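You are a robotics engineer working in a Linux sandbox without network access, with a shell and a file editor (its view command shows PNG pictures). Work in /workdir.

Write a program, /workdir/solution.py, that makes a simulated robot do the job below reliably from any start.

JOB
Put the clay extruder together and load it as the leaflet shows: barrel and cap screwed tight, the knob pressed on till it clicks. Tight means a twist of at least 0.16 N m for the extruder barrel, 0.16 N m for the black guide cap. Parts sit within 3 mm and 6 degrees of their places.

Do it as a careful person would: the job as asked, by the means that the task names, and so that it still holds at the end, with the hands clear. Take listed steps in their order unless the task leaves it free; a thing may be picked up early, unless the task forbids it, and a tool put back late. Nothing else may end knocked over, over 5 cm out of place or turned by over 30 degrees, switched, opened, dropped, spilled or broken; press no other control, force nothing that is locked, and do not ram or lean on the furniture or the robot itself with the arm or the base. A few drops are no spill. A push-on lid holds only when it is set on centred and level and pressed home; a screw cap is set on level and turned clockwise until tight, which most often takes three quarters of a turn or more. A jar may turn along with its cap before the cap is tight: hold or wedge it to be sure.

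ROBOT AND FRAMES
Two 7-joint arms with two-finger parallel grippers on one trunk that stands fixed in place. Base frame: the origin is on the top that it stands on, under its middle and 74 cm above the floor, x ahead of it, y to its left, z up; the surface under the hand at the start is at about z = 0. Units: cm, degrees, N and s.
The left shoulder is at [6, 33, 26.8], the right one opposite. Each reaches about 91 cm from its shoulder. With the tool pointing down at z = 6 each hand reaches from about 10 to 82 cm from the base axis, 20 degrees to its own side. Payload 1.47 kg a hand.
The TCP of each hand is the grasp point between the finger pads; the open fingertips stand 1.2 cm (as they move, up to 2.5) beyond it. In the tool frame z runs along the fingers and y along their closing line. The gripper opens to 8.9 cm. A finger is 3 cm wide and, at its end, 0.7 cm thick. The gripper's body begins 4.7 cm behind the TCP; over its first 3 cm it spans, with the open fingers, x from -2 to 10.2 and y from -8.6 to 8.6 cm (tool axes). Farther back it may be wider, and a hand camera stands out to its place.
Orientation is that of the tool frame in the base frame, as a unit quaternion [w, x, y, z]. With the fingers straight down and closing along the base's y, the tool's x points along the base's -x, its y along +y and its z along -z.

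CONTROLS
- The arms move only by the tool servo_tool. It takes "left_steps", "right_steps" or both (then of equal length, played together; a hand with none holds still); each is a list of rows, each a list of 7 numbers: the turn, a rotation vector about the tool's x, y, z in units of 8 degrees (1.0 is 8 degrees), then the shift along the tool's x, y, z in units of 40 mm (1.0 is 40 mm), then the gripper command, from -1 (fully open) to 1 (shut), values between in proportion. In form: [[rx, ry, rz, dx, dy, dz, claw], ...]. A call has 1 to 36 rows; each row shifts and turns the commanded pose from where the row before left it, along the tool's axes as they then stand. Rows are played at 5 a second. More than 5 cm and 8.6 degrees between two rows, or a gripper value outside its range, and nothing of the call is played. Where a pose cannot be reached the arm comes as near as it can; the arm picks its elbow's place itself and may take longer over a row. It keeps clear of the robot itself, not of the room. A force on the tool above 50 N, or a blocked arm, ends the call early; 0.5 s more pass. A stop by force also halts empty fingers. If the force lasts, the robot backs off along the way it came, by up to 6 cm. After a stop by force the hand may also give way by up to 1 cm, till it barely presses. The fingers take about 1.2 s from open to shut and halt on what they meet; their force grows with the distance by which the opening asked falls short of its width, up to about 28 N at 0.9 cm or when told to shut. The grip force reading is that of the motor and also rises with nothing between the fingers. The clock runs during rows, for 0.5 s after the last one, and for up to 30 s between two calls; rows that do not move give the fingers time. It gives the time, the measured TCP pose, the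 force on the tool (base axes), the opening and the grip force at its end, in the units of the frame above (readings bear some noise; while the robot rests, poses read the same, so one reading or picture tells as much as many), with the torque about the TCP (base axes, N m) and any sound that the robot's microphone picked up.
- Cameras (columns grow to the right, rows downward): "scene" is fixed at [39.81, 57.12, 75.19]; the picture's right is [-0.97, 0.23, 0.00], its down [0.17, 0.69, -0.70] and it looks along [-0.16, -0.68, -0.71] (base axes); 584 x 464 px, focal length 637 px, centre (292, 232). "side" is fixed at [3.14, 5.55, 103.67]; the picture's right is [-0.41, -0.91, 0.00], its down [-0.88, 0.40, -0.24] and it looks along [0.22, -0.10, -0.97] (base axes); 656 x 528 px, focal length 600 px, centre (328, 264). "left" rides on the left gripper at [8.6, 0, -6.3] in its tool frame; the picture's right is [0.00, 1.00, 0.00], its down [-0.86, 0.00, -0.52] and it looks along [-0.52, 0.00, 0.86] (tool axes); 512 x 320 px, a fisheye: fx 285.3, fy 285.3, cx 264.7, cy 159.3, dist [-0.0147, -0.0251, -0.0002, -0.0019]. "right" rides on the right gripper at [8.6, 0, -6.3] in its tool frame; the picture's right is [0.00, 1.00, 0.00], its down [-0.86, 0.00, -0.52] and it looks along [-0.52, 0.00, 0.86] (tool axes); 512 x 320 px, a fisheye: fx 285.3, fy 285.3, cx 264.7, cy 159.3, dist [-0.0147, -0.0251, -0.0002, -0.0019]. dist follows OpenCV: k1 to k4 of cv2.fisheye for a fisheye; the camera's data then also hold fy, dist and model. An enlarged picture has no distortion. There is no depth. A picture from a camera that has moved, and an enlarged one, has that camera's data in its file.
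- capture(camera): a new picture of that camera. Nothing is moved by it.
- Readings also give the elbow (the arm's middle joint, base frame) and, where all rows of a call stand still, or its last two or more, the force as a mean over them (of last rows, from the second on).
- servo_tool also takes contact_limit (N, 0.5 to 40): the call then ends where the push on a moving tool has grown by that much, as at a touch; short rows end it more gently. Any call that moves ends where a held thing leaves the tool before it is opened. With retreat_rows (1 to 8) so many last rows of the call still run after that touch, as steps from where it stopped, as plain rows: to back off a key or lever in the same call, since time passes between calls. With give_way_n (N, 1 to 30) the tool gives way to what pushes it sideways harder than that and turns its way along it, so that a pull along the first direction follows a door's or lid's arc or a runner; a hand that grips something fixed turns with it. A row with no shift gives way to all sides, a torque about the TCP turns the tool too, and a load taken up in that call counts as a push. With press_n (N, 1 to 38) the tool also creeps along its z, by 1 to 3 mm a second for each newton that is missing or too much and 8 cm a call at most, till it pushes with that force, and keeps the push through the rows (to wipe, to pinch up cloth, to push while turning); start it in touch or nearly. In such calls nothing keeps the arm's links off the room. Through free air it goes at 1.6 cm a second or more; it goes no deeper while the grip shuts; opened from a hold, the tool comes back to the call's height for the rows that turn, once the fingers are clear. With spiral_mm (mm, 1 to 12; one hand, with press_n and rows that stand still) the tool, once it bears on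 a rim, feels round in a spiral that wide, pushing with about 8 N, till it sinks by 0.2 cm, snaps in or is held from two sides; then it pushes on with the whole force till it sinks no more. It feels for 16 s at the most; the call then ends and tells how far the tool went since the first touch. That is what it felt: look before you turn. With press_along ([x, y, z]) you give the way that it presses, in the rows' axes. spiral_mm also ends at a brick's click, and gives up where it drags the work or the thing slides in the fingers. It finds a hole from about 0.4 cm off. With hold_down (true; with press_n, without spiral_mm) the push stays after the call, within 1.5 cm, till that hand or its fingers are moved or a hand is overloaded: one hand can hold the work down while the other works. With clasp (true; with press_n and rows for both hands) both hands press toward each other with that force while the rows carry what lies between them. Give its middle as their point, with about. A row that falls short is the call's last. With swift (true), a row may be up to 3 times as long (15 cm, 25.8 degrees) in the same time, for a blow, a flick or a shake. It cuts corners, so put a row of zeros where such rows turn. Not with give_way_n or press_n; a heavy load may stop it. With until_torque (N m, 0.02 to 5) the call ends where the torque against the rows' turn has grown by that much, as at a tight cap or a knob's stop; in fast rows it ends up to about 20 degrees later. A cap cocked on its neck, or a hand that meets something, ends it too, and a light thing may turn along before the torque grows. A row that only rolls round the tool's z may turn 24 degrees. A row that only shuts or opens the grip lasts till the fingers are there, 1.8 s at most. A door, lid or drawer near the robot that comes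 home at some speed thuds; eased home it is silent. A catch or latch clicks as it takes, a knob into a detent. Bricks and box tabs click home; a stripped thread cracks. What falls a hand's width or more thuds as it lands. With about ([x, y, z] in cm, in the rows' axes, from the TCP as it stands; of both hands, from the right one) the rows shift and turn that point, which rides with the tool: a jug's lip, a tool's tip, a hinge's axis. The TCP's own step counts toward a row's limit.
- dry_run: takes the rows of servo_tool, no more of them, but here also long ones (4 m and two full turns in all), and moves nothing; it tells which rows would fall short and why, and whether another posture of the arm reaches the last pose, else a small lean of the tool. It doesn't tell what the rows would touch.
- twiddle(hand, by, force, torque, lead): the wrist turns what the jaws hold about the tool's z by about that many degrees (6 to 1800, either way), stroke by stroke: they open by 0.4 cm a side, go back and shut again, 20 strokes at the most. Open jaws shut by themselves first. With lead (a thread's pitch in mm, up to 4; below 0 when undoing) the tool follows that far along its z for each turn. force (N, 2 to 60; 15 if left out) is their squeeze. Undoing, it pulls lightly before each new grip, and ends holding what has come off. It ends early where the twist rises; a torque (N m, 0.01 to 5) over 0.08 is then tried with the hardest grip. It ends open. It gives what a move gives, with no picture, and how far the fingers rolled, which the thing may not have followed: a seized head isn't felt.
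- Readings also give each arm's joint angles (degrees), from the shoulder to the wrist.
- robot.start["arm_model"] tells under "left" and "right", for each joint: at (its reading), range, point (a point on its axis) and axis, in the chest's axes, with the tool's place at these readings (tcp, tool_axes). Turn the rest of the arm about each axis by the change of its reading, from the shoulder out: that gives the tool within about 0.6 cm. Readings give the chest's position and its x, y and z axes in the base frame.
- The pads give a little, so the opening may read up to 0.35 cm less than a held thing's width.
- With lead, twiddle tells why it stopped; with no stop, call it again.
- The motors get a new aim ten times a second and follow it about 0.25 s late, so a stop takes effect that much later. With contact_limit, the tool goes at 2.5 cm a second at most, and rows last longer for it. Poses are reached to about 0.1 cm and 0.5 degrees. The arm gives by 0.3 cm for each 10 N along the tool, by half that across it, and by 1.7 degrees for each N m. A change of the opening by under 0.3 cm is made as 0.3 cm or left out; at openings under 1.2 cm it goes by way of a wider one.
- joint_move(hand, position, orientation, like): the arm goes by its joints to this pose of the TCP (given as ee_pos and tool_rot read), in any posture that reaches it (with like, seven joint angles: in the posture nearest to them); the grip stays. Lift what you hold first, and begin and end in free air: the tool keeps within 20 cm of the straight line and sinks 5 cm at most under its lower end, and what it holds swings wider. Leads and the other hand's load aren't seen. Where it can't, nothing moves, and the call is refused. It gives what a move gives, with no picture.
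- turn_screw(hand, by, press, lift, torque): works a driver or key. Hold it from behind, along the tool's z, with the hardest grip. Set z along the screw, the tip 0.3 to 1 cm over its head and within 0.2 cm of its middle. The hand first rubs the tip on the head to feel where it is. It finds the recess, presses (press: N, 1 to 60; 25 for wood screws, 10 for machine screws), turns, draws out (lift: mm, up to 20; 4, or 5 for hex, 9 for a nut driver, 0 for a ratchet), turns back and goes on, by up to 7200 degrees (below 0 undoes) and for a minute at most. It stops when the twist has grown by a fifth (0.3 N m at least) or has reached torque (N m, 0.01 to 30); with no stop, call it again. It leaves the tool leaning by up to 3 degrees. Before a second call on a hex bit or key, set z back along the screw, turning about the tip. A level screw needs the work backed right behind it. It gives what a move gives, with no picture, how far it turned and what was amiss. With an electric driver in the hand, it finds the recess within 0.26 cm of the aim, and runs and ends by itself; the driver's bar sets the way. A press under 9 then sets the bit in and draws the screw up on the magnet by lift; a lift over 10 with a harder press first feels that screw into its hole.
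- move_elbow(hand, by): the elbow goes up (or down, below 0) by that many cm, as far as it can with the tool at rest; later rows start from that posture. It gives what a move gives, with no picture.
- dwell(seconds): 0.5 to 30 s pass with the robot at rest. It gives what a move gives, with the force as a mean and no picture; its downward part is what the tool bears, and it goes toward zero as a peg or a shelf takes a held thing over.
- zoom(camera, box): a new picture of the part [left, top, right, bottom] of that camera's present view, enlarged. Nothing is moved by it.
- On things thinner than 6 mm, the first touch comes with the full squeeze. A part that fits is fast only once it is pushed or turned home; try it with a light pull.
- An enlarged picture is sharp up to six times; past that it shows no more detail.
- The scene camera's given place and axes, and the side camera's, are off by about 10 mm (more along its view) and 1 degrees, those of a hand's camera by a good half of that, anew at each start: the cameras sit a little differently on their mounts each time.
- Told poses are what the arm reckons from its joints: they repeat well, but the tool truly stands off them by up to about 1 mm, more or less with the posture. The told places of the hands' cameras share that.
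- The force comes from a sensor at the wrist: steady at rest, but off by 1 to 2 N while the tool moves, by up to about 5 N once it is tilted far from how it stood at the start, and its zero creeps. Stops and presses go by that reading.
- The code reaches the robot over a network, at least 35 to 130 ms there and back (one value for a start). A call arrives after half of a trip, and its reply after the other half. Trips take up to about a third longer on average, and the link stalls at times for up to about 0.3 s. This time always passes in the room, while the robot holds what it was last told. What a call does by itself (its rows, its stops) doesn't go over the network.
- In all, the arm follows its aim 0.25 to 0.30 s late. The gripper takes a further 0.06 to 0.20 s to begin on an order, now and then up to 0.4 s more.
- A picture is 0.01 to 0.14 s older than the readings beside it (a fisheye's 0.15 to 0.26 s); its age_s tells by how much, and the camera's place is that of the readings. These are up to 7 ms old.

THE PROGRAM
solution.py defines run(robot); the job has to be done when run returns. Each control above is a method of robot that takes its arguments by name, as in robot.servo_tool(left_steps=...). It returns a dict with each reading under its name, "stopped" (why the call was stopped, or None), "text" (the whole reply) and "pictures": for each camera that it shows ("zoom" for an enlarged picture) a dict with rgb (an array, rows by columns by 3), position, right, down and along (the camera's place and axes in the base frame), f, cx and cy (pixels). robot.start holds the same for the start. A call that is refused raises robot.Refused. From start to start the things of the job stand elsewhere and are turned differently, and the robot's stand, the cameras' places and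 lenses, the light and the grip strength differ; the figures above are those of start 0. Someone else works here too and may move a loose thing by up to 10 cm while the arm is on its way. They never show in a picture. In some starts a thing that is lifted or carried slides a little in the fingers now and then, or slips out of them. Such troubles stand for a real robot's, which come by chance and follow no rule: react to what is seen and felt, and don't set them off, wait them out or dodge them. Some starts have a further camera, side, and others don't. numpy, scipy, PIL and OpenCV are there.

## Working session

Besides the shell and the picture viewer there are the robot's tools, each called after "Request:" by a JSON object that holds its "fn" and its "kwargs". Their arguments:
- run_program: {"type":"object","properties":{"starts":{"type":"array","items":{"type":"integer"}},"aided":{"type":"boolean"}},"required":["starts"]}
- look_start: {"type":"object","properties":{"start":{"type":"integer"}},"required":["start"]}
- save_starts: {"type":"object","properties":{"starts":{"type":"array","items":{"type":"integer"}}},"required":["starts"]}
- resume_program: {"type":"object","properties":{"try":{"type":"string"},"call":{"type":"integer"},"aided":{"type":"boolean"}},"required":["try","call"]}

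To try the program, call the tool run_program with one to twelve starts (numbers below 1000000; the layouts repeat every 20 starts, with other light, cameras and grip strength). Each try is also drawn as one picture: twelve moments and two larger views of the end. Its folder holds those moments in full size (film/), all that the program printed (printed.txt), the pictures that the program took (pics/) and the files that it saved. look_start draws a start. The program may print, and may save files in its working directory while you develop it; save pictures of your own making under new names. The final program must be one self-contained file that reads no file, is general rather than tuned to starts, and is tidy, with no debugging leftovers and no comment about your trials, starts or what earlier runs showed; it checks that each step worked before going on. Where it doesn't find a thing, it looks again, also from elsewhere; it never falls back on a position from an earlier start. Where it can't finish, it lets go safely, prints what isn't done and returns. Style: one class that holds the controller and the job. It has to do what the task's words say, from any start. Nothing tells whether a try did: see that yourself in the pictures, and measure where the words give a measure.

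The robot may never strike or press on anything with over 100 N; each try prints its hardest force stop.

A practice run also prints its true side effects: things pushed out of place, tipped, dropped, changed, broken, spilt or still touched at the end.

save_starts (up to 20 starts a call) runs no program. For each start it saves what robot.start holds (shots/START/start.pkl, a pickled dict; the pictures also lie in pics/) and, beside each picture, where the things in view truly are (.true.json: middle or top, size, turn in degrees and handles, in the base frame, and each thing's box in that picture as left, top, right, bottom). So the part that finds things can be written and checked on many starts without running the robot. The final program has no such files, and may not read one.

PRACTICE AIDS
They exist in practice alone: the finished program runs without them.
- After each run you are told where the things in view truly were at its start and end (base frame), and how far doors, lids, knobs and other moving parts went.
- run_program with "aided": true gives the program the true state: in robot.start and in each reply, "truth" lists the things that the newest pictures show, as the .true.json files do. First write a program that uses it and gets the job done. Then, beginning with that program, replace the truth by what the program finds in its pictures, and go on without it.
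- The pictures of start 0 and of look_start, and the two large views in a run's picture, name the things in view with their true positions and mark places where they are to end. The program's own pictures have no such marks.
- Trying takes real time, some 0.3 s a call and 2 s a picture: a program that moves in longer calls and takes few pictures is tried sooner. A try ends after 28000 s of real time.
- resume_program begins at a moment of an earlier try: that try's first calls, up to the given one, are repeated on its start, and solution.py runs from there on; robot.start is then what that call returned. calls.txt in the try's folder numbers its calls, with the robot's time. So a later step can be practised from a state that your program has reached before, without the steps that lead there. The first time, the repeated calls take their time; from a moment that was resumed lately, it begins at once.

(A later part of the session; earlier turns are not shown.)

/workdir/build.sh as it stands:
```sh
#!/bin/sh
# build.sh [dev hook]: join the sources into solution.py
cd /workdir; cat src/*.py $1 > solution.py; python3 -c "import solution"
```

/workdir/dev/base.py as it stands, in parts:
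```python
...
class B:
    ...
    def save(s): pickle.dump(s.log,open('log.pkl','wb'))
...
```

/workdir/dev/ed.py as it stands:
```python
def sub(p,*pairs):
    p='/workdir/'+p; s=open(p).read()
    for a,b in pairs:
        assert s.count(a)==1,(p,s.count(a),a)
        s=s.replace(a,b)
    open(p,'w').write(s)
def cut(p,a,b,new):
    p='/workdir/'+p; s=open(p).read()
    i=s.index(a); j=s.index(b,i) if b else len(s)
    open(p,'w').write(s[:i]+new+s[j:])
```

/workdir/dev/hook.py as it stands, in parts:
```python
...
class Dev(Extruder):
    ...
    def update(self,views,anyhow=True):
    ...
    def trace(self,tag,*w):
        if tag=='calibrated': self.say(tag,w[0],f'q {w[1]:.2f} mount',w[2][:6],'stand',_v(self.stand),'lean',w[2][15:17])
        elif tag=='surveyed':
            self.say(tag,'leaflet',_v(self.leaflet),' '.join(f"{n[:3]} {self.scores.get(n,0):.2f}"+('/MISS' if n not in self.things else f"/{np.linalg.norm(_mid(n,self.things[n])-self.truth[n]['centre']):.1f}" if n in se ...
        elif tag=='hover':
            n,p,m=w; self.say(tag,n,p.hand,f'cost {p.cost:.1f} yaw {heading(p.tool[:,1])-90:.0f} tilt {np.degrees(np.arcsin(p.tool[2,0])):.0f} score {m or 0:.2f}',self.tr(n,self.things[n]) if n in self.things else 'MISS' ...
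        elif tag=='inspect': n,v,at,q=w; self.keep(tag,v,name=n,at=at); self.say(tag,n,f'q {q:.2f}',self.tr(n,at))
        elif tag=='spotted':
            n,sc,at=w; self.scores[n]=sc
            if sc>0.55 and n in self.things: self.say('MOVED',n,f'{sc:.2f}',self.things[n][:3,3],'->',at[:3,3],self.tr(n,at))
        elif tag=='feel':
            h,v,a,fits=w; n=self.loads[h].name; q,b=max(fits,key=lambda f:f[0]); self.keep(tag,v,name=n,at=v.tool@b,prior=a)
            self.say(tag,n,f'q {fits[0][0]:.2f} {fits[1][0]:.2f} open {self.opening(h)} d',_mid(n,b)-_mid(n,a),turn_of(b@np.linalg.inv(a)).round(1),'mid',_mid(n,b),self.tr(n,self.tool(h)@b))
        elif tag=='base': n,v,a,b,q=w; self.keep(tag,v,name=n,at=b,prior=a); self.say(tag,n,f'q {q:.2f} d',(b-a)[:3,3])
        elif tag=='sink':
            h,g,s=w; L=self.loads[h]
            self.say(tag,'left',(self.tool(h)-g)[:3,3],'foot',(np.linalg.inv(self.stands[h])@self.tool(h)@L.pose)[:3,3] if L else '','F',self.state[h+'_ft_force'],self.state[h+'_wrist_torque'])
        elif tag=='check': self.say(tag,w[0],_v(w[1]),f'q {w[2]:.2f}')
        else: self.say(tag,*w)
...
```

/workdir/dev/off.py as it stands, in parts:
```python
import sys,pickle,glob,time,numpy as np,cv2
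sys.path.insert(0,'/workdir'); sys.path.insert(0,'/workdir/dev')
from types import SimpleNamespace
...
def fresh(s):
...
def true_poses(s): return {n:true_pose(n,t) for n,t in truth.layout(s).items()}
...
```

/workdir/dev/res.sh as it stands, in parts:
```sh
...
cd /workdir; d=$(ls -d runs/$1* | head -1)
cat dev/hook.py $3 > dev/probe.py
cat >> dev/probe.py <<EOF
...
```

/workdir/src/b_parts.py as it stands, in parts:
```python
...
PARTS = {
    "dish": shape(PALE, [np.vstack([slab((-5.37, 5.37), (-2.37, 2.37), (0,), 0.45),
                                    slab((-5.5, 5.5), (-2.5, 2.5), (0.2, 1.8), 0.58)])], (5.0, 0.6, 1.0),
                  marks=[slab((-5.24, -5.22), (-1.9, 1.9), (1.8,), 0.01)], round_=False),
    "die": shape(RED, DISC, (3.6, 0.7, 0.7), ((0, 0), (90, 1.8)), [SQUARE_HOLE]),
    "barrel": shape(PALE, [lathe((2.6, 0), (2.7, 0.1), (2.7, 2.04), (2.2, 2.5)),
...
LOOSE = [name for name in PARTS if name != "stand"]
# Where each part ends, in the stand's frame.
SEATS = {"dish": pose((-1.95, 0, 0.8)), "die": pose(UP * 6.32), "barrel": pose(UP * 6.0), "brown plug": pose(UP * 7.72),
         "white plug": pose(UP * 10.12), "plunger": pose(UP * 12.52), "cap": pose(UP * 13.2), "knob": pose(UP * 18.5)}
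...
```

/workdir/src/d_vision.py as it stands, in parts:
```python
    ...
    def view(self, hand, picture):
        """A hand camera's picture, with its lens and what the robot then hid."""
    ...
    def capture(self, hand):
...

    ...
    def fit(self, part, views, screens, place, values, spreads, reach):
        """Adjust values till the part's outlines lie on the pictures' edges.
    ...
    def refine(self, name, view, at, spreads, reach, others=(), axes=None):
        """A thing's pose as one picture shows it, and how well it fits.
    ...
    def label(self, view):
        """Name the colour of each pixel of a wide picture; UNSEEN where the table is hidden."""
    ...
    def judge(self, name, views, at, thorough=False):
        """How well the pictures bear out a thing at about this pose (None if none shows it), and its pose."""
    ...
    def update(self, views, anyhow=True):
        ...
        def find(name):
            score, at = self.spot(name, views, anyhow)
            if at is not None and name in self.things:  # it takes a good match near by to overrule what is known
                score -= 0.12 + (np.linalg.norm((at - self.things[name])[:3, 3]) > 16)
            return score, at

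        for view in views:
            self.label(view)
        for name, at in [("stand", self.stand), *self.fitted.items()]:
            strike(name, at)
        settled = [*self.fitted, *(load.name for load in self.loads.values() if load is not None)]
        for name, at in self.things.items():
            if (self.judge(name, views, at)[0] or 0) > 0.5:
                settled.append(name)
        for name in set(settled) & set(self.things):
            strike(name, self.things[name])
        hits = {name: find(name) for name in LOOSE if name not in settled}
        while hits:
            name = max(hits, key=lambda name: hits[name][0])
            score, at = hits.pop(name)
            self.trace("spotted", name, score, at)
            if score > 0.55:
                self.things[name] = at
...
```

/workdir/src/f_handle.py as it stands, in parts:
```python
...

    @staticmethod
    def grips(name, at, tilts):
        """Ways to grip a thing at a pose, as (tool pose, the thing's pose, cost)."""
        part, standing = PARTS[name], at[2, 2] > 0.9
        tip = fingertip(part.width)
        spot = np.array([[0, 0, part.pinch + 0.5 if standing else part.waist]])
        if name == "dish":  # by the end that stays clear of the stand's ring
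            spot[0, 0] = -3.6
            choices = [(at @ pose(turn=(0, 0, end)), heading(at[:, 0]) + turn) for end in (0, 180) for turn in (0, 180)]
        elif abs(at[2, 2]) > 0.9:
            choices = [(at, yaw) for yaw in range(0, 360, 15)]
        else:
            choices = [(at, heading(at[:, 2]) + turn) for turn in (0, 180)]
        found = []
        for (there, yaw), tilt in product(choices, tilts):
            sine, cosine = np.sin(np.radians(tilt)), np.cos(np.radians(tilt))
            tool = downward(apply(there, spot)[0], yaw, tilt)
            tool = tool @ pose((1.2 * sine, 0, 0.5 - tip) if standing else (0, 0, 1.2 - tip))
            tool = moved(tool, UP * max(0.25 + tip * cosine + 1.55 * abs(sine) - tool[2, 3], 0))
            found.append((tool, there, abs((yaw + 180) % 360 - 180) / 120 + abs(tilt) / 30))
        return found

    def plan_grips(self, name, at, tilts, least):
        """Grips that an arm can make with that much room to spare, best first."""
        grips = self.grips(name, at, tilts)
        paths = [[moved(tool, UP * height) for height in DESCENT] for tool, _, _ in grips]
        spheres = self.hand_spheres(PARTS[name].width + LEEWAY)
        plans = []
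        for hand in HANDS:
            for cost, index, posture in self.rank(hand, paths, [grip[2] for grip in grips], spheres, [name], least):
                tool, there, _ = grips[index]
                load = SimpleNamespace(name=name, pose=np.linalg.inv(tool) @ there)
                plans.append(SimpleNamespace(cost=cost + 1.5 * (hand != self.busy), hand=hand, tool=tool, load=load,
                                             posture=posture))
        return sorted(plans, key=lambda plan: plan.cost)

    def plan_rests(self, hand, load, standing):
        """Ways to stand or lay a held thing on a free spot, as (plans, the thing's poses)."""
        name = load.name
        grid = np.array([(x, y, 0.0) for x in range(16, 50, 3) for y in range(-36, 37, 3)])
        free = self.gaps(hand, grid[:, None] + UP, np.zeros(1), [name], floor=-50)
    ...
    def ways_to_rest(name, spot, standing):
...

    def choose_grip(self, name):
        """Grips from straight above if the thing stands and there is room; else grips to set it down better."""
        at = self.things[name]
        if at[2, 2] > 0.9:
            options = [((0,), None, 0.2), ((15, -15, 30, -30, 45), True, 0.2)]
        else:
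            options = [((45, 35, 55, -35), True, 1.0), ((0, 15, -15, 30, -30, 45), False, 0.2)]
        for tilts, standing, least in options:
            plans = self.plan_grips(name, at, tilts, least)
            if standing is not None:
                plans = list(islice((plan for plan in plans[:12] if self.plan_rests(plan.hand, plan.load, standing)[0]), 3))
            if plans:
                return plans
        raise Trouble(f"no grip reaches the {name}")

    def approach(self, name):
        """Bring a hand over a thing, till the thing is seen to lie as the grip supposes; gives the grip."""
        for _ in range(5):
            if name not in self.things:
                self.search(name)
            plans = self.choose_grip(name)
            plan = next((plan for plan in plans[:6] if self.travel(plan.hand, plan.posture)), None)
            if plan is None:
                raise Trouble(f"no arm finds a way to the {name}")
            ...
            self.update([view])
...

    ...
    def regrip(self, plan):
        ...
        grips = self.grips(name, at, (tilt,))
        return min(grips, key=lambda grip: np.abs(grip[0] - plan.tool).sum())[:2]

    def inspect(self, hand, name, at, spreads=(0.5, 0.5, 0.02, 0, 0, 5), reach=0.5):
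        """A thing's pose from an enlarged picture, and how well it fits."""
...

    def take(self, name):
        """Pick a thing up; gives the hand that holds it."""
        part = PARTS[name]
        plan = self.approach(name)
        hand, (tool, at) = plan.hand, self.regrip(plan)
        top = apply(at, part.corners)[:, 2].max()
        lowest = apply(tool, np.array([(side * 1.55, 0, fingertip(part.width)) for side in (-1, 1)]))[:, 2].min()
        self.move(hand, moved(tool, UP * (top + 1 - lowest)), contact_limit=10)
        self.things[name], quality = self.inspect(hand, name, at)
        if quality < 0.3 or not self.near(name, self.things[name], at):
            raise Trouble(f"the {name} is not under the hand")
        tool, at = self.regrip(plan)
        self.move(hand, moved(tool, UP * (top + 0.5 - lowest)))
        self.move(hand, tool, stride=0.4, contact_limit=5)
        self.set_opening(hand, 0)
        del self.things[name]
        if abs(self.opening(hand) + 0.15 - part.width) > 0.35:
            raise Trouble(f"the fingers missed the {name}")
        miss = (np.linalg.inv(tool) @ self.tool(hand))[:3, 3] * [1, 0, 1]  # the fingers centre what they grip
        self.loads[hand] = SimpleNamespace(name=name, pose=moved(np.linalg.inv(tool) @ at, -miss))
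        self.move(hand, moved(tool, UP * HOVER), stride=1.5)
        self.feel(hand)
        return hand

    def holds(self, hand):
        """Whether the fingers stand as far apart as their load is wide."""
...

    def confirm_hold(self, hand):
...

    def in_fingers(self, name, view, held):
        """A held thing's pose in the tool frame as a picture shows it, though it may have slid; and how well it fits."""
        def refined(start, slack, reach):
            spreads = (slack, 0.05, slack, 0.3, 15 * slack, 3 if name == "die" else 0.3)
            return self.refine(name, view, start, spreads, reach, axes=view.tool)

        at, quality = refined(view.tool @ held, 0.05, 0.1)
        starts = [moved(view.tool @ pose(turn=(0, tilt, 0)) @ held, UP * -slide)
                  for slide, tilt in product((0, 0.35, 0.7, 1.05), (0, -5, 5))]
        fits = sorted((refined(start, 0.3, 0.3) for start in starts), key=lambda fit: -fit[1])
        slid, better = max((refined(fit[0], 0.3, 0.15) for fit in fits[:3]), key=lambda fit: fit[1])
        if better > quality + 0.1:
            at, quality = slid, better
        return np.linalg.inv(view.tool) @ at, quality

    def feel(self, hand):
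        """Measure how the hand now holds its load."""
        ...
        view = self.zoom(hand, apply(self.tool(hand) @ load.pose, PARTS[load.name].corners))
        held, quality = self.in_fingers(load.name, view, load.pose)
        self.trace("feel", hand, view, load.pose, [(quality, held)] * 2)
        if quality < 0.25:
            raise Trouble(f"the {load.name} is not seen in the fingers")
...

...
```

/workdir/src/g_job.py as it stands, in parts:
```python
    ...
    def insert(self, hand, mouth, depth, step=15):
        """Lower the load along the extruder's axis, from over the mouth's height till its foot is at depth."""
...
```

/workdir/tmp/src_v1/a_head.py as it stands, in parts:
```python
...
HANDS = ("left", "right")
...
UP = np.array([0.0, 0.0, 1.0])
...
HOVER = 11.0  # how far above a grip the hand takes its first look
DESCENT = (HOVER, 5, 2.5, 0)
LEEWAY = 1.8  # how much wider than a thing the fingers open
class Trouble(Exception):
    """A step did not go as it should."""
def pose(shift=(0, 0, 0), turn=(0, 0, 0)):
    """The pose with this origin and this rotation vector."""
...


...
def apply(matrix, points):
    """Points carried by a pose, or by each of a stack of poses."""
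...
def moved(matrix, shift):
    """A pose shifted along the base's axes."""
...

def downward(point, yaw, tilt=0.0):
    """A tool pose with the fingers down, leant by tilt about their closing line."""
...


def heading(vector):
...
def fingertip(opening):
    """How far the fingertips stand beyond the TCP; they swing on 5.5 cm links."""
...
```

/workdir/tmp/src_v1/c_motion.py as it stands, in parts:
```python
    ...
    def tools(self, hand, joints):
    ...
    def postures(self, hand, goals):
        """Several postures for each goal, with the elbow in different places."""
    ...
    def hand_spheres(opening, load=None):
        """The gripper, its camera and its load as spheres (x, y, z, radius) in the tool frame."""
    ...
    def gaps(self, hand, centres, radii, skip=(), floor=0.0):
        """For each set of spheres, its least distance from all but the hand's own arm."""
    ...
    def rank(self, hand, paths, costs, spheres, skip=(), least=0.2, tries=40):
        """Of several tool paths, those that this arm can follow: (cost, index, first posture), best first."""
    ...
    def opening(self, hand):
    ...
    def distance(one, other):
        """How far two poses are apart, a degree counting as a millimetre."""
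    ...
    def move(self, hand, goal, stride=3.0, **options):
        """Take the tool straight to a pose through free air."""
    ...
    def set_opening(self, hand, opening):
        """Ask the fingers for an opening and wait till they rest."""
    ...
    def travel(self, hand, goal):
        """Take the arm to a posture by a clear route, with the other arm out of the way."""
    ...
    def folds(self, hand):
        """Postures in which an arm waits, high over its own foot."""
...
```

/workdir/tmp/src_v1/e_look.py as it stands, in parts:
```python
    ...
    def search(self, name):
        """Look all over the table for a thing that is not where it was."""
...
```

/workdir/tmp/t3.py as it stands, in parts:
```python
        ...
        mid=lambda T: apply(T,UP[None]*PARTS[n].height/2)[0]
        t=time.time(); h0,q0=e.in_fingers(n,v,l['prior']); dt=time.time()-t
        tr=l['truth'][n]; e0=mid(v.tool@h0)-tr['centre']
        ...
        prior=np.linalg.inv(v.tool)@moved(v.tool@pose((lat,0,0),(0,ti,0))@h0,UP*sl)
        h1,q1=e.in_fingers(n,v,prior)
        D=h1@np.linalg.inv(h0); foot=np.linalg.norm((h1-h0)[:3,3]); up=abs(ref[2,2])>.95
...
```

```bash
cd /workdir && python3 - <<'EOF'
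import sys; sys.path.insert(0,'/workdir/dev')
from ed import *
cut('src/f_handle.py','    def in_fingers(','    def feel(',
'''    def in_fingers(self, name, view, held):
        """A held thing's pose in the tool frame as a picture shows it, though it may have slid; and how well it fits."""
        def refined(start, slack, reach):
            spreads = (slack, 0.05, slack, 0.3, 15 * slack, 3 if name == "die" else 0.3)
            at, quality = self.refine(name, view, start, spreads, reach, axes=view.tool)
            at = np.linalg.inv(view.tool) @ at
            return quality - slack / 3 - 0.05 * self.distance(at, held) ** 2, at

        starts = [moved(view.tool @ pose(turn=(0, tilt, 0)) @ held, UP * -slide)
                  for slide, tilt in product((0, 0.35, 0.7, 1.05), (0, -5, 5))]
        fits = sorted((refined(start, 0.3, 0.3) for start in starts), key=lambda fit: -fit[0])
        fits = [refined(view.tool @ at, 0.3, 0.15) for _, at in fits[:3]] + [refined(view.tool @ held, 0.05, 0.1)]
        return max(fits, key=lambda fit: fit[0])

''')
sub('src/f_handle.py',
("        held, quality = self.in_fingers(","        quality, held = self.in_fingers("),
("        if quality < 0.25:","        if quality < 0.2:"))
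cut('src/f_handle.py','    @staticmethod\n    def grips(','    @staticmethod\n    def ways_to_rest',
'''    @staticmethod
    def grips(name, at, tilts):
        """Ways to grip a thing at a pose, as (tool pose, the thing's pose, cost)."""
        part = PARTS[name]
        poses = [at, at @ pose(UP * part.height, (0, 180, 0))] if name in REVERSIBLE else [at]
        standing = max(there[2, 2] for there in poses) > 0.9
        tip = fingertip(part.width)
        spot = np.array([[0, 0, part.pinch + 0.5 if standing else part.waist]])
        if name == "dish":  # by the end that stays clear of the stand's ring
            spot[0, 0] = -3.6
            choices = [(at @ pose(turn=(0, 0, end)), heading(at[:, 0]) + turn) for end in (0, 180) for turn in (0, 180)]
        elif abs(at[2, 2]) > 0.9:
            choices = [(max(poses, key=lambda there: there[2, 2]), yaw) for yaw in range(0, 360, 15)]
        else:
            choices = [(there, heading(at[:, 2]) + turn) for there in poses for turn in (0, 180)]
        found = []
        for (there, yaw), tilt in product(choices, tilts):
            tool = downward(apply(there, spot)[0], yaw, tilt)
            tool = tool @ pose((1.2 * np.sin(np.radians(tilt)), 0, 0.5 - tip) if standing else (0, 0, 1.2 - tip))
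            corners = np.array([(-1.55, 0, tip), (1.55, 0, tip)])
            tool = moved(tool, UP * max(0.25 - apply(tool, corners)[:, 2].min(), 0))
            if tool[:3, 2] @ there[:3, 2] < -0.4:  # the fingertips also have to clear what it is stood on
                tool = moved(tool, there[:3, 2] * max(0.25 - apply(np.linalg.inv(there) @ tool, corners)[:, 2].min(), 0))
            found.append((tool, there, abs((yaw + 180) % 360 - 180) / 120 + abs(tilt) / 30))
        return found

    def plan_grips(self, name, at, tilts, least, topward=False):
        """Grips that an arm can make with that much room to spare, best first; topward ones come from its top."""
        grips = [grip for grip in self.grips(name, at, tilts) if not topward or grip[0][:3, 2] @ grip[1][:3, 2] < -0.4]
        paths = [[moved(tool, UP * height) for height in DESCENT] for tool, _, _ in grips]
        spheres = self.hand_spheres(PARTS[name].width + LEEWAY)
        plans = []
        for hand in HANDS if grips else ():
            for cost, index, posture in self.rank(hand, paths, [grip[2] for grip in grips], spheres, [name], least):
                tool, there, _ = grips[index]
                load = SimpleNamespace(name=name, pose=np.linalg.inv(tool) @ there)
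                plans.append(SimpleNamespace(cost=cost + 1.5 * (hand != self.busy), hand=hand, tool=tool, load=load,
                                             posture=posture))
        return sorted(plans, key=lambda plan: plan.cost)

    def plan_rests(self, hand, load, standing):
        """Ways to stand or lay a held thing on a free spot, as (plans, the thing's poses)."""
        name = load.name
        grid = np.array([(x, y, 0.0) for x in range(16, 50, 3) for y in range(-36, 37, 3)])
        free = self.gaps(hand, grid[:, None] + UP, np.zeros(1), [name], floor=-50)
        here = self.things.get(name, self.tool(hand))[:3, 3]
        spots = []
        for spot in grid[np.argsort(np.maximum(12 - free, 0) + 0.08 * np.linalg.norm(grid - here, axis=1))]:
            if len(spots) < 8 and all(np.linalg.norm(spot - other) > 5 for other in spots):
                spots.append(spot)
        rests = [(index * 0.3, at) for index, spot in enumerate(spots) for at in self.ways_to_rest(name, spot, standing)]
        costs, rests = zip(*rests)
        paths = [[moved(rest, UP * (height + 0.1)) @ np.linalg.inv(load.pose) for height in DESCENT] for rest in rests]
        spheres = self.hand_spheres(PARTS[name].width + LEEWAY, load)
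        plans = self.rank(hand, paths, costs, spheres, [name], least=0.6, tries=70)
        if not standing:  # it has to lie so that the next grip can stand it up
            def onward(plan):
                grips = self.plan_grips(name, rests[plan[1]], (45,), 2.0, topward=True)
                return grips[0].cost + plan[0] if grips else np.inf

            costs = sorted((onward(plan), index) for index, plan in enumerate(plans[:30]))
            plans = [plans[index] for cost, index in costs if cost < np.inf]
        return plans, rests

''')
cut('src/f_handle.py','    def choose_grip(','    def approach(',
'''    def choose_grip(self, name):
        """Grips from straight above if the thing stands and there is room; else grips to set it down better."""
        at = self.things[name]
        if at[2, 2] > 0.9:
            options = [((0,), None, 0.2), ((15, -15, 30, -30, 45), True, 0.2)]
        else:
            options = [((45, 35, 55, -35, -45), True, 1.0), ((0, 15, -15, 30, -30, 45), False, 0.2)]
        for tilts, standing, least in options:
            plans = self.plan_grips(name, at, tilts, least, topward=standing)
            if standing is not None:
                plans = list(islice((plan for plan in plans[:12] if self.plan_rests(plan.hand, plan.load, standing)[0]), 2))
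            if plans:
                return plans
        raise Trouble(f"no grip reaches the {name}")

''')
sub('src/b_parts.py',('# Where each part ends,','REVERSIBLE = ("die", "brown plug", "white plug")\n# Where each part ends,'))
sub('src/f_handle.py',
('''        return min(grips, key=lambda grip: np.abs(grip[0] - plan.tool).sum())[:2]''',
 '''        return min(grips, key=lambda grip: np.abs(grip[0] - plan.tool).sum()
                   - grip[1][:3, 2] @ (plan.tool @ plan.load.pose)[:3, 2])[:2]'''))
sub('src/d_vision.py',
('''                score -= 0.12 + (np.linalg.norm((at - self.things[name])[:3, 3]) > 16)
''','''                score -= 0.12 + (not 2.5 < np.linalg.norm((at - self.things[name])[:3, 3]) < 16)
'''),
('''            if (self.judge(name, views, at)[0] or 0) > 0.5:
                settled.append(name)
''','''            score, there = self.judge(name, views, at)
            if (score or 0) > 0.5:
                settled.append(name)
                self.things[name] = there if self.distance(at, there) > 0.8 else at
'''))
EOF
sed -i 's/h0,q0=e.in_f/q0,h0=e.in_f/; s/h1,q1=e.in_f/q1,h1=e.in_f/' tmp/t3.py; python3 tmp/t3.py '024*' 1 | tail -22; cat > tmp/t2.py <<'EOF'
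import sys; sys.path.insert(0,'dev')
from off import *
def parked(e):
    e.state=dict(e.state)
    for h in HANDS:
        j=e.folds(h)[0]; T=e.tools(h,j)[0]; x,y,z,w=Rotation.from_matrix(T[:3,:3]).as_quat()
        e.state[h+'_joint angles']=list(j); e.state[h+'_ee_pos']=T[:3,3]; e.state[h+'_tool_rot']=[w,x,y,z]
    e.busy=None
def chain(e,name):
    out=[]
    for k in range(4):
        p=e.choose_grip(name)[0]; out.append(f"{p.hand[0]} y{heading(p.tool[:,1])-90:.0f} t{np.degrees(np.arcsin(p.tool[2,0])):.0f} c{p.cost:.1f}")
        if p.load.pose[2,2]<-.99: return out
        plans,rests=e.plan_rests(p.hand,p.load,True)
        if not plans: plans,rests=e.plan_rests(p.hand,p.load,False)
        e.things[name]=rests[plans[0][1]]
    return out+['FAIL']
if __name__=='__main__':
  for s in range(20):
    e=fresh(s); parked(e); T=true_poses(s); e.leaflet=T.pop('leaflet',None); e.stand=pose((32.5,T['green die'][1,3]-15,0)); T.pop('stand',None)
    e.things={n:T[n] for n in LOOSE if n in T and n not in('dish','die')}; e.fitted={n:e.stand@SEATS[n] for n in('dish','die')}
    t=time.time()
    try: print(s,chain(e,'barrel'),f'{time.time()-t:.1f}s')
    except Trouble as x: print(s,x)
EOF
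python3 tmp/t2.py
```

```text
41 132 barrel False q 0.52 0.46 e0 [0.03 0.14 0.05] d [ 0.23 -0.01 -0.13] [0.  0.3 0. ] 0.2 0.1 5
41 136 barrel False q 0.54 0.29 e0 [-0.06  0.09 -0.14] d [ 0.25 -0.01 -0.07] [-0.1  1.6 -0.1] 0.9 0.2 2
43 123 dish True q 0.50 0.48 e0 [-0.31 -0.22 -0.1 ] d [-0.    0.01  0.  ] [0.  0.  0.1] 1.0 -0.1 4
45 129 barrel False q 0.68 0.62 e0 [ 0.02 -0.14  0.17] d [ 0.26  0.   -0.29] [ 0.  -3.5 -0. ] 0.3 0.3 -6
45 132 barrel False q 0.61 0.63 e0 [ 0.01 -0.19  0.13] d [-0.43 -0.    0.1 ] [ 0.  -1.3 -0. ] 0.5 -0.3 2
dish 14 qmin [0.49 0.35] med [0.64 0.59 0.12 0.01 0.11 0.23] max [0.4  0.11 1.38 0.28]
die 12 qmin [0.68 0.62] med [0.74 0.69 0.14 0.   0.07 0.3 ] max [0.22 0.03 0.24 0.38]
barrel tilted 48 qmin [0.35 0.28] med [0.46 0.41 0.14 0.02 0.1  0.41] max [0.29 0.44 3.45 0.63]
barrel 9 qmin [0.54 0.44] med [0.62 0.53 0.11 0.   0.02 0.44] max [0.16 0.02 0.16 0.49]
brown plug 8 qmin [0.73 0.65] med [0.78 0.73 0.08 0.   0.09 0.19] max [0.17 0.01 0.94 0.23]
white plug 8 qmin [0.68 0.66] med [0.73 0.67 0.09 0.01 0.27 0.21] max [0.17 0.04 1.13 0.24]
plunger 8 qmin [0.57 0.54] med [0.63 0.6  0.13 0.07 0.3  0.27] max [0.19 0.16 1.3  0.31]
cap 8 qmin [0.69 0.67] med [0.79 0.7  0.09 0.   0.04 0.18] max [0.16 0.02 0.31 0.22]
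knob tilted 2 qmin [0.79 0.4 ] med [0.8  0.56 0.08 0.06 0.34 0.2 ] max [0.1  0.11 0.68 0.21]
knob 6 qmin [0.77 0.73] med [0.82 0.75 0.09 0.01 0.2  0.21] max [0.14 0.03 0.76 0.24]
brown plug tilted 2 qmin [0.87 0.78] med [0.88 0.8  0.17 0.03 0.78 0.23] max [0.18 0.06 1.52 0.24]
0 ['r y-191 t-45 c7.3', 'r y15 t-0 c4.4'] 1.4s
1 ['l y89 t-35 c4.8', 'l y0 t-0 c2.0'] 1.5s
2 ['l y5 t-0 c2.7', 'r y-60 t-35 c5.0', 'l y0 t-0 c2.1'] 9.7s
3 ['r y0 t-30 c3.8', 'r y-30 t45 c6.1', 'r y0 t-0 c2.4'] 8.1s
4 ['l y62 t-0 c3.3', 'r y-60 t45 c5.3', 'l y30 t-0 c2.2'] 9.2s
5 ['l y-268 t-0 c3.9', 'l y0 t45 c4.3', 'l y0 t-0 c2.3'] 7.9s
6 ['r y-7 t45 c4.3', 'r y0 t-0 c2.1'] 1.3s
7 ['l y2 t45 c5.1', 'l y0 t-0 c2.5'] 1.4s
8 ['r y-30 t-0 c2.4', 'r y-60 t45 c5.1', 'r y0 t-0 c2.2'] 9.7s
9 ['l y13 t-0 c2.2', 'r y-60 t-35 c4.6', 'r y0 t-0 c2.1'] 9.3s
10 ['l y-207 t-15 c4.4', 'l y-240 t-35 c4.9', 'l y30 t-0 c6.9'] 9.5s
11 ['r y3 t-0 c2.1', 'l y-240 t-35 c4.9', 'l y30 t-0 c2.3'] 9.4s
12 ['r y-85 t-35 c5.6', 'l y0 t-0 c2.3'] 1.5s
13 ['r y-78 t-35 c5.5', 'r y0 t-0 c2.2'] 1.2s
14 ['r y-60 t45 c7.2', 'l y-30 t-0 c2.4'] 1.4s
15 ['r y-139 t-35 c6.6', 'l y-45 t-0 c2.5'] 1.2s
16 ['l y86 t-35 c5.1', 'l y30 t-0 c3.2'] 1.4s
17 ['l y-39 t-0 c2.6', 'l y0 t45 c4.5', 'r y0 t-0 c2.3'] 8.6s
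18 ['l y5 t-0 c2.3', 'l y30 t45 c4.9', 'l y45 t15 c3.6', 'l y45 t15 c3.6', 'FAIL'] 10.4s
19 no grip reaches the barrel
```

```bash
cd /workdir && python3 - <<'EOF'
import sys; sys.path.insert(0,'/workdir/dev')
from ed import *
cut('src/f_handle.py','        if not standing:  # it has to lie','        return plans, rests',
'''        onward = ((plan, self.plan_grips(name, rests[plan[1]], (0,) if standing else (45,), 1.5, topward=True))
                  for plan in plans[:30])
        found = islice(((plan[0] + grips[0].cost, *plan[1:]) for plan, grips in onward if grips), wanted)
        plans = sorted(found, key=lambda plan: plan[0])
''')
sub('src/f_handle.py',
('''    def plan_rests(self, hand, load, standing):
        """Ways to stand or lay a held thing on a free spot, as (plans, the thing's poses)."""''',
'''    def plan_rests(self, hand, load, standing, wanted=8):
        """Ways to stand or lay a held thing where the next grip does better, as (plans, the thing's poses)."""'''),
("plans = list(islice((plan for plan in plans[:12] if self.plan_rests(plan.hand, plan.load, standing)[0]), 2))",
 "useful = (plan for plan in plans[:12] if self.plan_rests(plan.hand, plan.load, standing, 1)[0])\n                plans = list(islice(useful, 3))"))
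EOF
cat > tmp/t4.py <<'EOF'
import sys; sys.path.insert(0,'tmp')
from t2 import *
s=19
e=fresh(s); parked(e); T=true_poses(s); e.leaflet=T.pop('leaflet',None); e.stand=pose((32.5,T['green die'][1,3]-15,0)); T.pop('stand',None)
for n,a in T.items(): print(n,a[:3,3],a[:3,2])
print(e.leaflet[:3,3],e.stand[:3,3],[a.foot for a in e.arms.values()])
e.things={n:T[n] for n in LOOSE if n in T and n not in('dish','die')}; e.fitted={n:e.stand@SEATS[n] for n in('dish','die')}
sp=e.hand_spheres(4.4+LEEWAY)
for tool,_,_ in e.grips('barrel',T['barrel'],(0,15,-15,30,-30,45,-45,60)):
    path=np.array([moved(tool,UP*h) for h in DESCENT])
    print(tool[:3,2],tool[:3,0],[ (round(float(e.gaps(h,apply(path,sp[:,:3]),sp[:,3],['barrel'],floor=-50).min()),1),len(e.postures(h,path[-1:])[0]),len(e.rank(h,[path],[0],sp,['barrel']))) for h in HANDS])
EOF
python3 tmp/t4.py; python3 tmp/t2.py | tail -3
```

```text
dish [40.9 13.7  0. ] [0. 0. 1.]
die [ 29.8 -15.9   0. ] [0. 0. 1.]
brown plug [ 44.3  -21.4   -0.01] [0. 0. 1.]
white plug [ 35.7  -27.7   -0.01] [0. 0. 1.]
plunger [ 11.9 -12.5   0. ] [0. 0. 1.]
barrel [10.93  1.05  2.85] [-0.26 -0.96 -0.09]
cap [44.   0.5  0. ] [0. 0. 1.]
knob [ 24.2 -39.6   0. ] [0. 0. 1.]
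green die [26.5 11.   0. ] [0. 0. 1.]
yellow die [27.5 25.   0. ] [0. 0. 1.]
[50.57 -9.83  0.  ] [32.5 -4.   0. ] [array([ 5.99, 33.  ,  0.  ]), array([  6.01, -33.  ,   0.  ])]
[-0. -0. -1.] [ 0.26  0.97 -0.  ] [(-2.4, 4, 0), (-2.4, 5, 0)]
[ 0.07  0.25 -0.97] [0.25 0.93 0.26] [(-1.5, 3, 0), (-1.5, 4, 0)]
[-0.07 -0.25 -0.97] [ 0.25  0.93 -0.26] [(-1.9, 6, 0), (-1.9, 5, 0)]
[ 0.13  0.48 -0.87] [0.22 0.84 0.5 ] [(-0.9, 3, 0), (-0.9, 2, 0)]
[-0.13 -0.48 -0.87] [ 0.22  0.84 -0.5 ] [(-1.5, 4, 0), (-1.5, 5, 0)]
[ 0.18  0.68 -0.71] [0.18 0.68 0.71] [(-0.1, 3, 0), (-0.1, 0, 0)]
[-0.18 -0.68 -0.71] [ 0.18  0.68 -0.71] [(-1.5, 4, 0), (-1.5, 5, 0)]
[ 0.22  0.84 -0.5 ] [0.13 0.48 0.87] [(-1.4, 3, 0), (-1.4, 0, 0)]
[ 0.  0. -1.] [-0.26 -0.97 -0.  ] [(-1.8, 5, 0), (-1.8, 3, 0)]
[-0.07 -0.25 -0.97] [-0.25 -0.93  0.26] [(-2.2, 6, 0), (-2.2, 0, 0)]
[ 0.07  0.25 -0.97] [-0.25 -0.93 -0.26] [(-1.5, 5, 0), (-1.5, 4, 0)]
[-0.13 -0.48 -0.87] [-0.22 -0.84  0.5 ] [(-1.7, 4, 0), (-1.7, 2, 0)]
[ 0.13  0.48 -0.87] [-0.22 -0.84 -0.5 ] [(-0.9, 5, 0), (-0.9, 2, 0)]
[-0.18 -0.68 -0.71] [-0.18 -0.68  0.71] [(-1.5, 4, 0), (-1.5, 3, 0)]
[ 0.18  0.68 -0.71] [-0.18 -0.68 -0.71] [(-0.7, 5, 0), (-0.7, 0, 0)]
[-0.22 -0.84 -0.5 ] [-0.13 -0.48  0.87] [(-1.3, 1, 0), (-1.3, 4, 0)]
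17 ['l y-39 t-0 c2.6', 'l y0 t45 c4.5', 'r y0 t-0 c2.3'] 7.6s
18 ['l y5 t-0 c2.3', 'l y30 t45 c4.9', 'l y0 t-0 c2.3'] 8.7s
19 no grip reaches the barrel
```

```bash
cd /workdir && ls shots/19/pics; python3 -c "
from PIL import Image
a=[Image.open('shots/19/pics/'+f) for f in sorted(__import__('os').listdir('shots/19/pics')) if f.endswith('.png') and ('scene' in f or 'side' in f)]
W=sum(i.width for i in a); g=Image.new('RGB',(W,max(i.height for i in a))); x=0
for i in a: g.paste(i,(x,0)); x+=i.width
g.save('tmp/g.png')"
```

```text
000_left.json
000_left.png
000_left.true.json
000_right.json
000_right.png
000_right.true.json
000_scene.json
000_scene.png
000_scene.true.json
000_side.json
000_side.png
000_side.true.json
```

View /workdir/tmp/g.png

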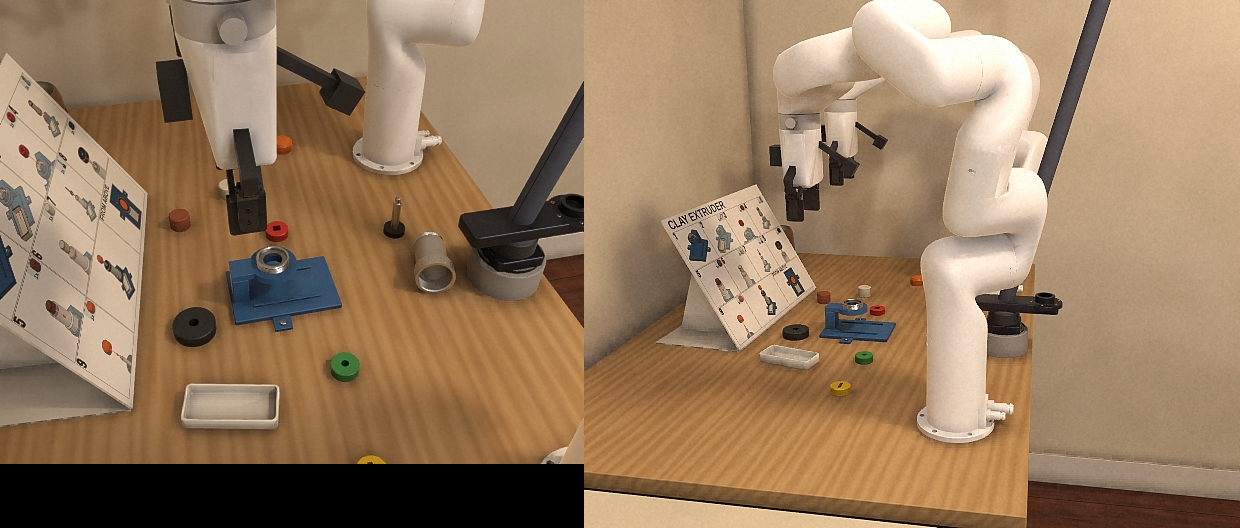

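```bash
cd /workdir && python3 - <<'EOF'
import sys; sys.path.insert(0,'/workdir/dev')
from ed import *
sub('src/a_head.py',
('''def downward(point''','''def raised(tool, height):
    """A tool pose that much higher, reached without moving along the fingers' closing line."""
    way = UP - tool[:3, 1] * tool[2, 1]
    return moved(tool, way * height / way[2])


def downward(point'''))
cut('src/f_handle.py','    @staticmethod\n    def grips(','    def plan_rests(',
'''    @staticmethod
    def grips(name, at, leans):
        """Ways to grip a thing at a pose; leans are (tilt about the closing line, roll about a lying thing's axis)."""
        part = PARTS[name]
        poses = [at, at @ pose(UP * part.height, (0, 180, 0))] if name in REVERSIBLE else [at]
        standing = max(there[2, 2] for there in poses) > 0.9
        tip = fingertip(part.width)
        corners = np.array([(x, side * (part.width + LEEWAY + 1.4) / 2, tip) for x in (-1.55, 1.55) for side in (-1, 1)])
        spot = np.array([[0, 0, part.pinch + 0.5 if standing else part.waist]])
        if name == "dish":  # by the end that stays clear of the stand's ring
            spot[0, 0] = -3.6
            choices = [(at @ pose(turn=(0, 0, end)), heading(at[:, 0]) + turn) for end in (0, 180) for turn in (0, 180)]
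        elif abs(at[2, 2]) > 0.9:
            choices = [(max(poses, key=lambda there: there[2, 2]), yaw) for yaw in range(0, 360, 15)]
        else:
            choices = [(there, heading(at[:, 2]) + turn) for there in poses for turn in (0, 180)]
        found = []
        for (there, yaw), (tilt, roll) in product(choices, leans):
            tool = downward(apply(there, spot)[0], yaw, tilt)
            tool = tool @ pose((1.2 * np.sin(np.radians(tilt)), 0, 0.5 - tip) if standing else (0, 0, 1.2 - tip))
            rolled = there @ pose(turn=(0, 0, roll))
            tool = rolled @ np.linalg.inv(there) @ tool
            tool = raised(tool, max(0.25 - apply(tool, corners)[:, 2].min(), 0))
            topward = tool[:3, 2] @ there[:3, 2] < -0.4
            if topward:  # the fingertips also have to clear what it is stood on
                tool = moved(tool, there[:3, 2] * max(0.25 - apply(np.linalg.inv(there) @ tool, corners)[:, 2].min(), 0))
            found.append(SimpleNamespace(tool=tool, at=rolled, lean=(tilt, roll), topward=topward,
                                         lowest=apply(tool, corners)[:, 2].min(),
                                         load=SimpleNamespace(name=name, pose=np.linalg.inv(tool) @ rolled),
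                                         cost=abs((yaw + 180) % 360 - 180) / 120 + abs(tilt) / 30 + abs(roll) / 10))
        return found

    def plan_grips(self, name, at, leans, least, topward=False):
        """Grips that an arm can make with that much room to spare, best first; topward ones come from its top."""
        grips = [grip for grip in self.grips(name, at, leans) if grip.topward or not topward]
        paths = [[raised(grip.tool, height) for height in DESCENT] for grip in grips]
        spheres = self.hand_spheres(PARTS[name].width + LEEWAY)
        plans = []
        for hand in HANDS if grips else ():
            for cost, index, posture in self.rank(hand, paths, [grip.cost for grip in grips], spheres, [name], least):
                plans.append(SimpleNamespace(cost=cost + 1.5 * (hand != self.busy), hand=hand, grip=grips[index],
                                             posture=posture))
        return sorted(plans, key=lambda plan: plan.cost)

''')
cut('src/f_handle.py','    def choose_grip(','    def inspect(',
'''    def choose_grip(self, name):
        """Grips from straight above if the thing stands and there is room; else grips to set it down better."""
        at = self.things[name]
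        if at[2, 2] > 0.9:
            options = [((0,), (0,), None), ((15, -15, 30, -30, 45, -45), (0,), True)]
        else:
            options = [((45, 35, 55, -35, -45), (0,), True), ((0, 15, -15, 30, -30, 45), (0,), False),
                       ((0, 20, -20, 40), (12, -12, 24, -24), False)]
        for tilts, rolls, standing in options:
            plans = self.plan_grips(name, at, list(product(tilts, rolls)), 0.2, topward=standing)
            if standing is not None:
                useful = (plan for plan in plans[:12] if self.plan_rests(plan.hand, plan.grip.load, standing, 1)[0])
                plans = list(islice(useful, 3))
            if plans:
                return plans
        raise Trouble(f"no grip reaches the {name}")

    def approach(self, name):
        """Bring a hand over a thing, till the thing is seen to lie as the grip supposes; gives the hand and the grip."""
        for _ in range(5):
            if name not in self.things:
                self.search(name)
            plans = self.choose_grip(name)
            plan = next((plan for plan in plans[:6] if self.travel(plan.hand, plan.posture)), None)
            if plan is None:
                raise Trouble(f"no arm finds a way to the {name}")
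            hand = plan.hand
            self.set_opening(hand, PARTS[name].width + LEEWAY)
            before, view = self.things[name], self.capture(hand)
            self.update([view])
            self.label(view)
            match, self.things[name] = self.judge(name, [view], self.things[name], thorough=True)
            self.trace("hover", name, plan, match)
            if (match or 0) < 0.5:
                del self.things[name]
            elif self.near(name, self.things[name], before):
                grip = self.regrip(plan.grip)
                path = [raised(grip.tool, height) for height in DESCENT]
                if self.rank(hand, [path], [0], self.hand_spheres(self.opening(hand)), [name], least=0.0):
                    return hand, grip
        raise Trouble(f"the {name} does not stay where it is seen")

    @staticmethod
    def near(name, at, other):
        """Whether two poses of a thing fill nearly the same space."""
        spheres = PARTS[name].spheres[:, :3]
        return np.linalg.norm(apply(at, spheres)[:, None] - apply(other, spheres), axis=2).min(axis=1).max() < 1.5

    def regrip(self, grip):
        """The grip like this one, for the thing's pose as now known."""
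        name, (tilt, roll) = grip.load.name, grip.lean
        return min(self.grips(name, self.things[name], [(tilt, roll), (tilt, -roll)]),
                   key=lambda other: np.abs(other.tool - grip.tool).sum() - other.at[:3, 2] @ grip.at[:3, 2])

''')
cut('src/f_handle.py','    def take(','    def holds(',
'''    def take(self, name):
        """Pick a thing up; gives the hand that holds it."""
        hand, grip = self.approach(name)
        top = apply(grip.at, PARTS[name].corners)[:, 2].max()
        self.move(hand, raised(grip.tool, top + 1 - grip.lowest), contact_limit=10)
        self.things[name], quality = self.inspect(hand, name, self.things[name])
        if quality < 0.25 or not self.near(name, self.things[name], grip.at):
            raise Trouble(f"the {name} is not under the hand")
        grip = self.regrip(grip)
        self.move(hand, raised(grip.tool, top + 0.5 - grip.lowest))
        self.move(hand, grip.tool, stride=0.4, contact_limit=5)
        self.set_opening(hand, 0)
        miss = (np.linalg.inv(grip.tool) @ self.tool(hand))[:3, 3] * [1, 0, 1]  # the fingers centre what they grip
        self.loads[hand] = SimpleNamespace(name=name, pose=moved(grip.load.pose, -miss))
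        self.confirm_hold(hand)
        self.move(hand, raised(grip.tool, HOVER), stride=1.5)
        self.feel(hand)
        del self.things[name]
        return hand

''')
sub('src/f_handle.py',("(0,) if standing else (45,), 1.5, topward=True))","[(0 if standing else 45, 0)], 1.5, topward=True))"))
sub('dev/hook.py',("yaw {heading(p.tool[:,1])-90:.0f} tilt {np.degrees(np.arcsin(p.tool[2,0])):.0f}","yaw {heading(p.grip.tool[:,1])-90:.0f} lean {p.grip.lean}"))
sub('tmp/t2.py',("y{heading(p.tool[:,1])-90:.0f} t{np.degrees(np.arcsin(p.tool[2,0])):.0f}","y{heading(p.grip.tool[:,1])-90:.0f} t{p.grip.lean}"),("        if p.load.pose","        p.load=p.grip.load\n        if p.load.pose"))
EOF
python3 tmp/t2.py | tail -3
cat > tmp/t5.py <<'EOF'
import sys; sys.path.insert(0,'tmp')
from t2 import *
rng=np.random.default_rng(int(sys.argv[1])); order=list(SEATS); n=bad=0
for s in range(20):
    for k,name in enumerate(order):
      for rep in range(2):
        e=fresh(s); parked(e); T=true_poses(s); e.leaflet=T.pop('leaflet',None); e.stand=pose((32.5,T['green die'][1,3]-15,0)); T.pop('stand',None)
        e.things={m:T[m] for m in LOOSE if m in T and m not in order[:k]}; e.fitted={m:e.stand@SEATS[m] for m in order[:k]}
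        if rep:
            for _ in range(50):
                a=rng.uniform(0,7); at=moved(T[name],rng.uniform(5,10)*np.array([np.cos(a),np.sin(a),0])); sp=PARTS[name].spheres
                c=apply(at,sp[:,:3])
                if min(e.gaps(h,c,sp[:,3],[name],floor=-50) for h in HANDS)>0.5 and c[:,0].min()>0: break
            e.things[name]=at
        p0=e.things[name][:3,3].copy(); n+=1
        try: r=e.choose_grip(name)
        except Trouble as x: bad+=1; print(s,rep,x,p0,'stand',e.stand[:2,3],'leaflet',e.leaflet[:2,3],flush=True)
print(n,bad)
EOF
timeout 560 python3 tmp/t5.py 0 > tmp/t5a.txt & timeout 560 python3 tmp/t5.py 1 > tmp/t5b.txt; wait; cat tmp/t5a.txt tmp/t5b.txt
```

```text
17 ['l y-39 t(0, 0) c2.6', 'l y0 t(45, 0) c4.5', 'r y0 t(0, 0) c2.3'] 8.0s
18 ['l y5 t(0, 0) c2.3', 'l y30 t(45, 0) c4.9', 'l y0 t(0, 0) c2.3'] 8.8s
19 ['l y77 t(-20, -24) c8.9', 'l y0 t(45, 0) c4.3', 'l y0 t(0, 0) c2.2'] 7.3s
12 1 no grip reaches the barrel [42.86 -7.74  2.85] stand [32.5 -4. ] leaflet [48.87 -1.59]
18 0 no grip reaches the white plug [35.2   4.5  -0.01] stand [32.5  6. ] leaflet [42.09 -1.16]
320 2
18 0 no grip reaches the white plug [35.2   4.5  -0.01] stand [32.5  6. ] leaflet [42.09 -1.16]
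19 1 no grip reaches the barrel [ 9.29 -6.59  2.85] stand [32.5 -4. ] leaflet [50.57 -9.83]
320 2
```

```bash
cd /workdir && grep calibrated runs/010_start38/trace.txt | cut -c1-160; ./build.sh dev/hook.py
```

```text
grep: runs/010_start38/trace.txt: No such file or directory
```

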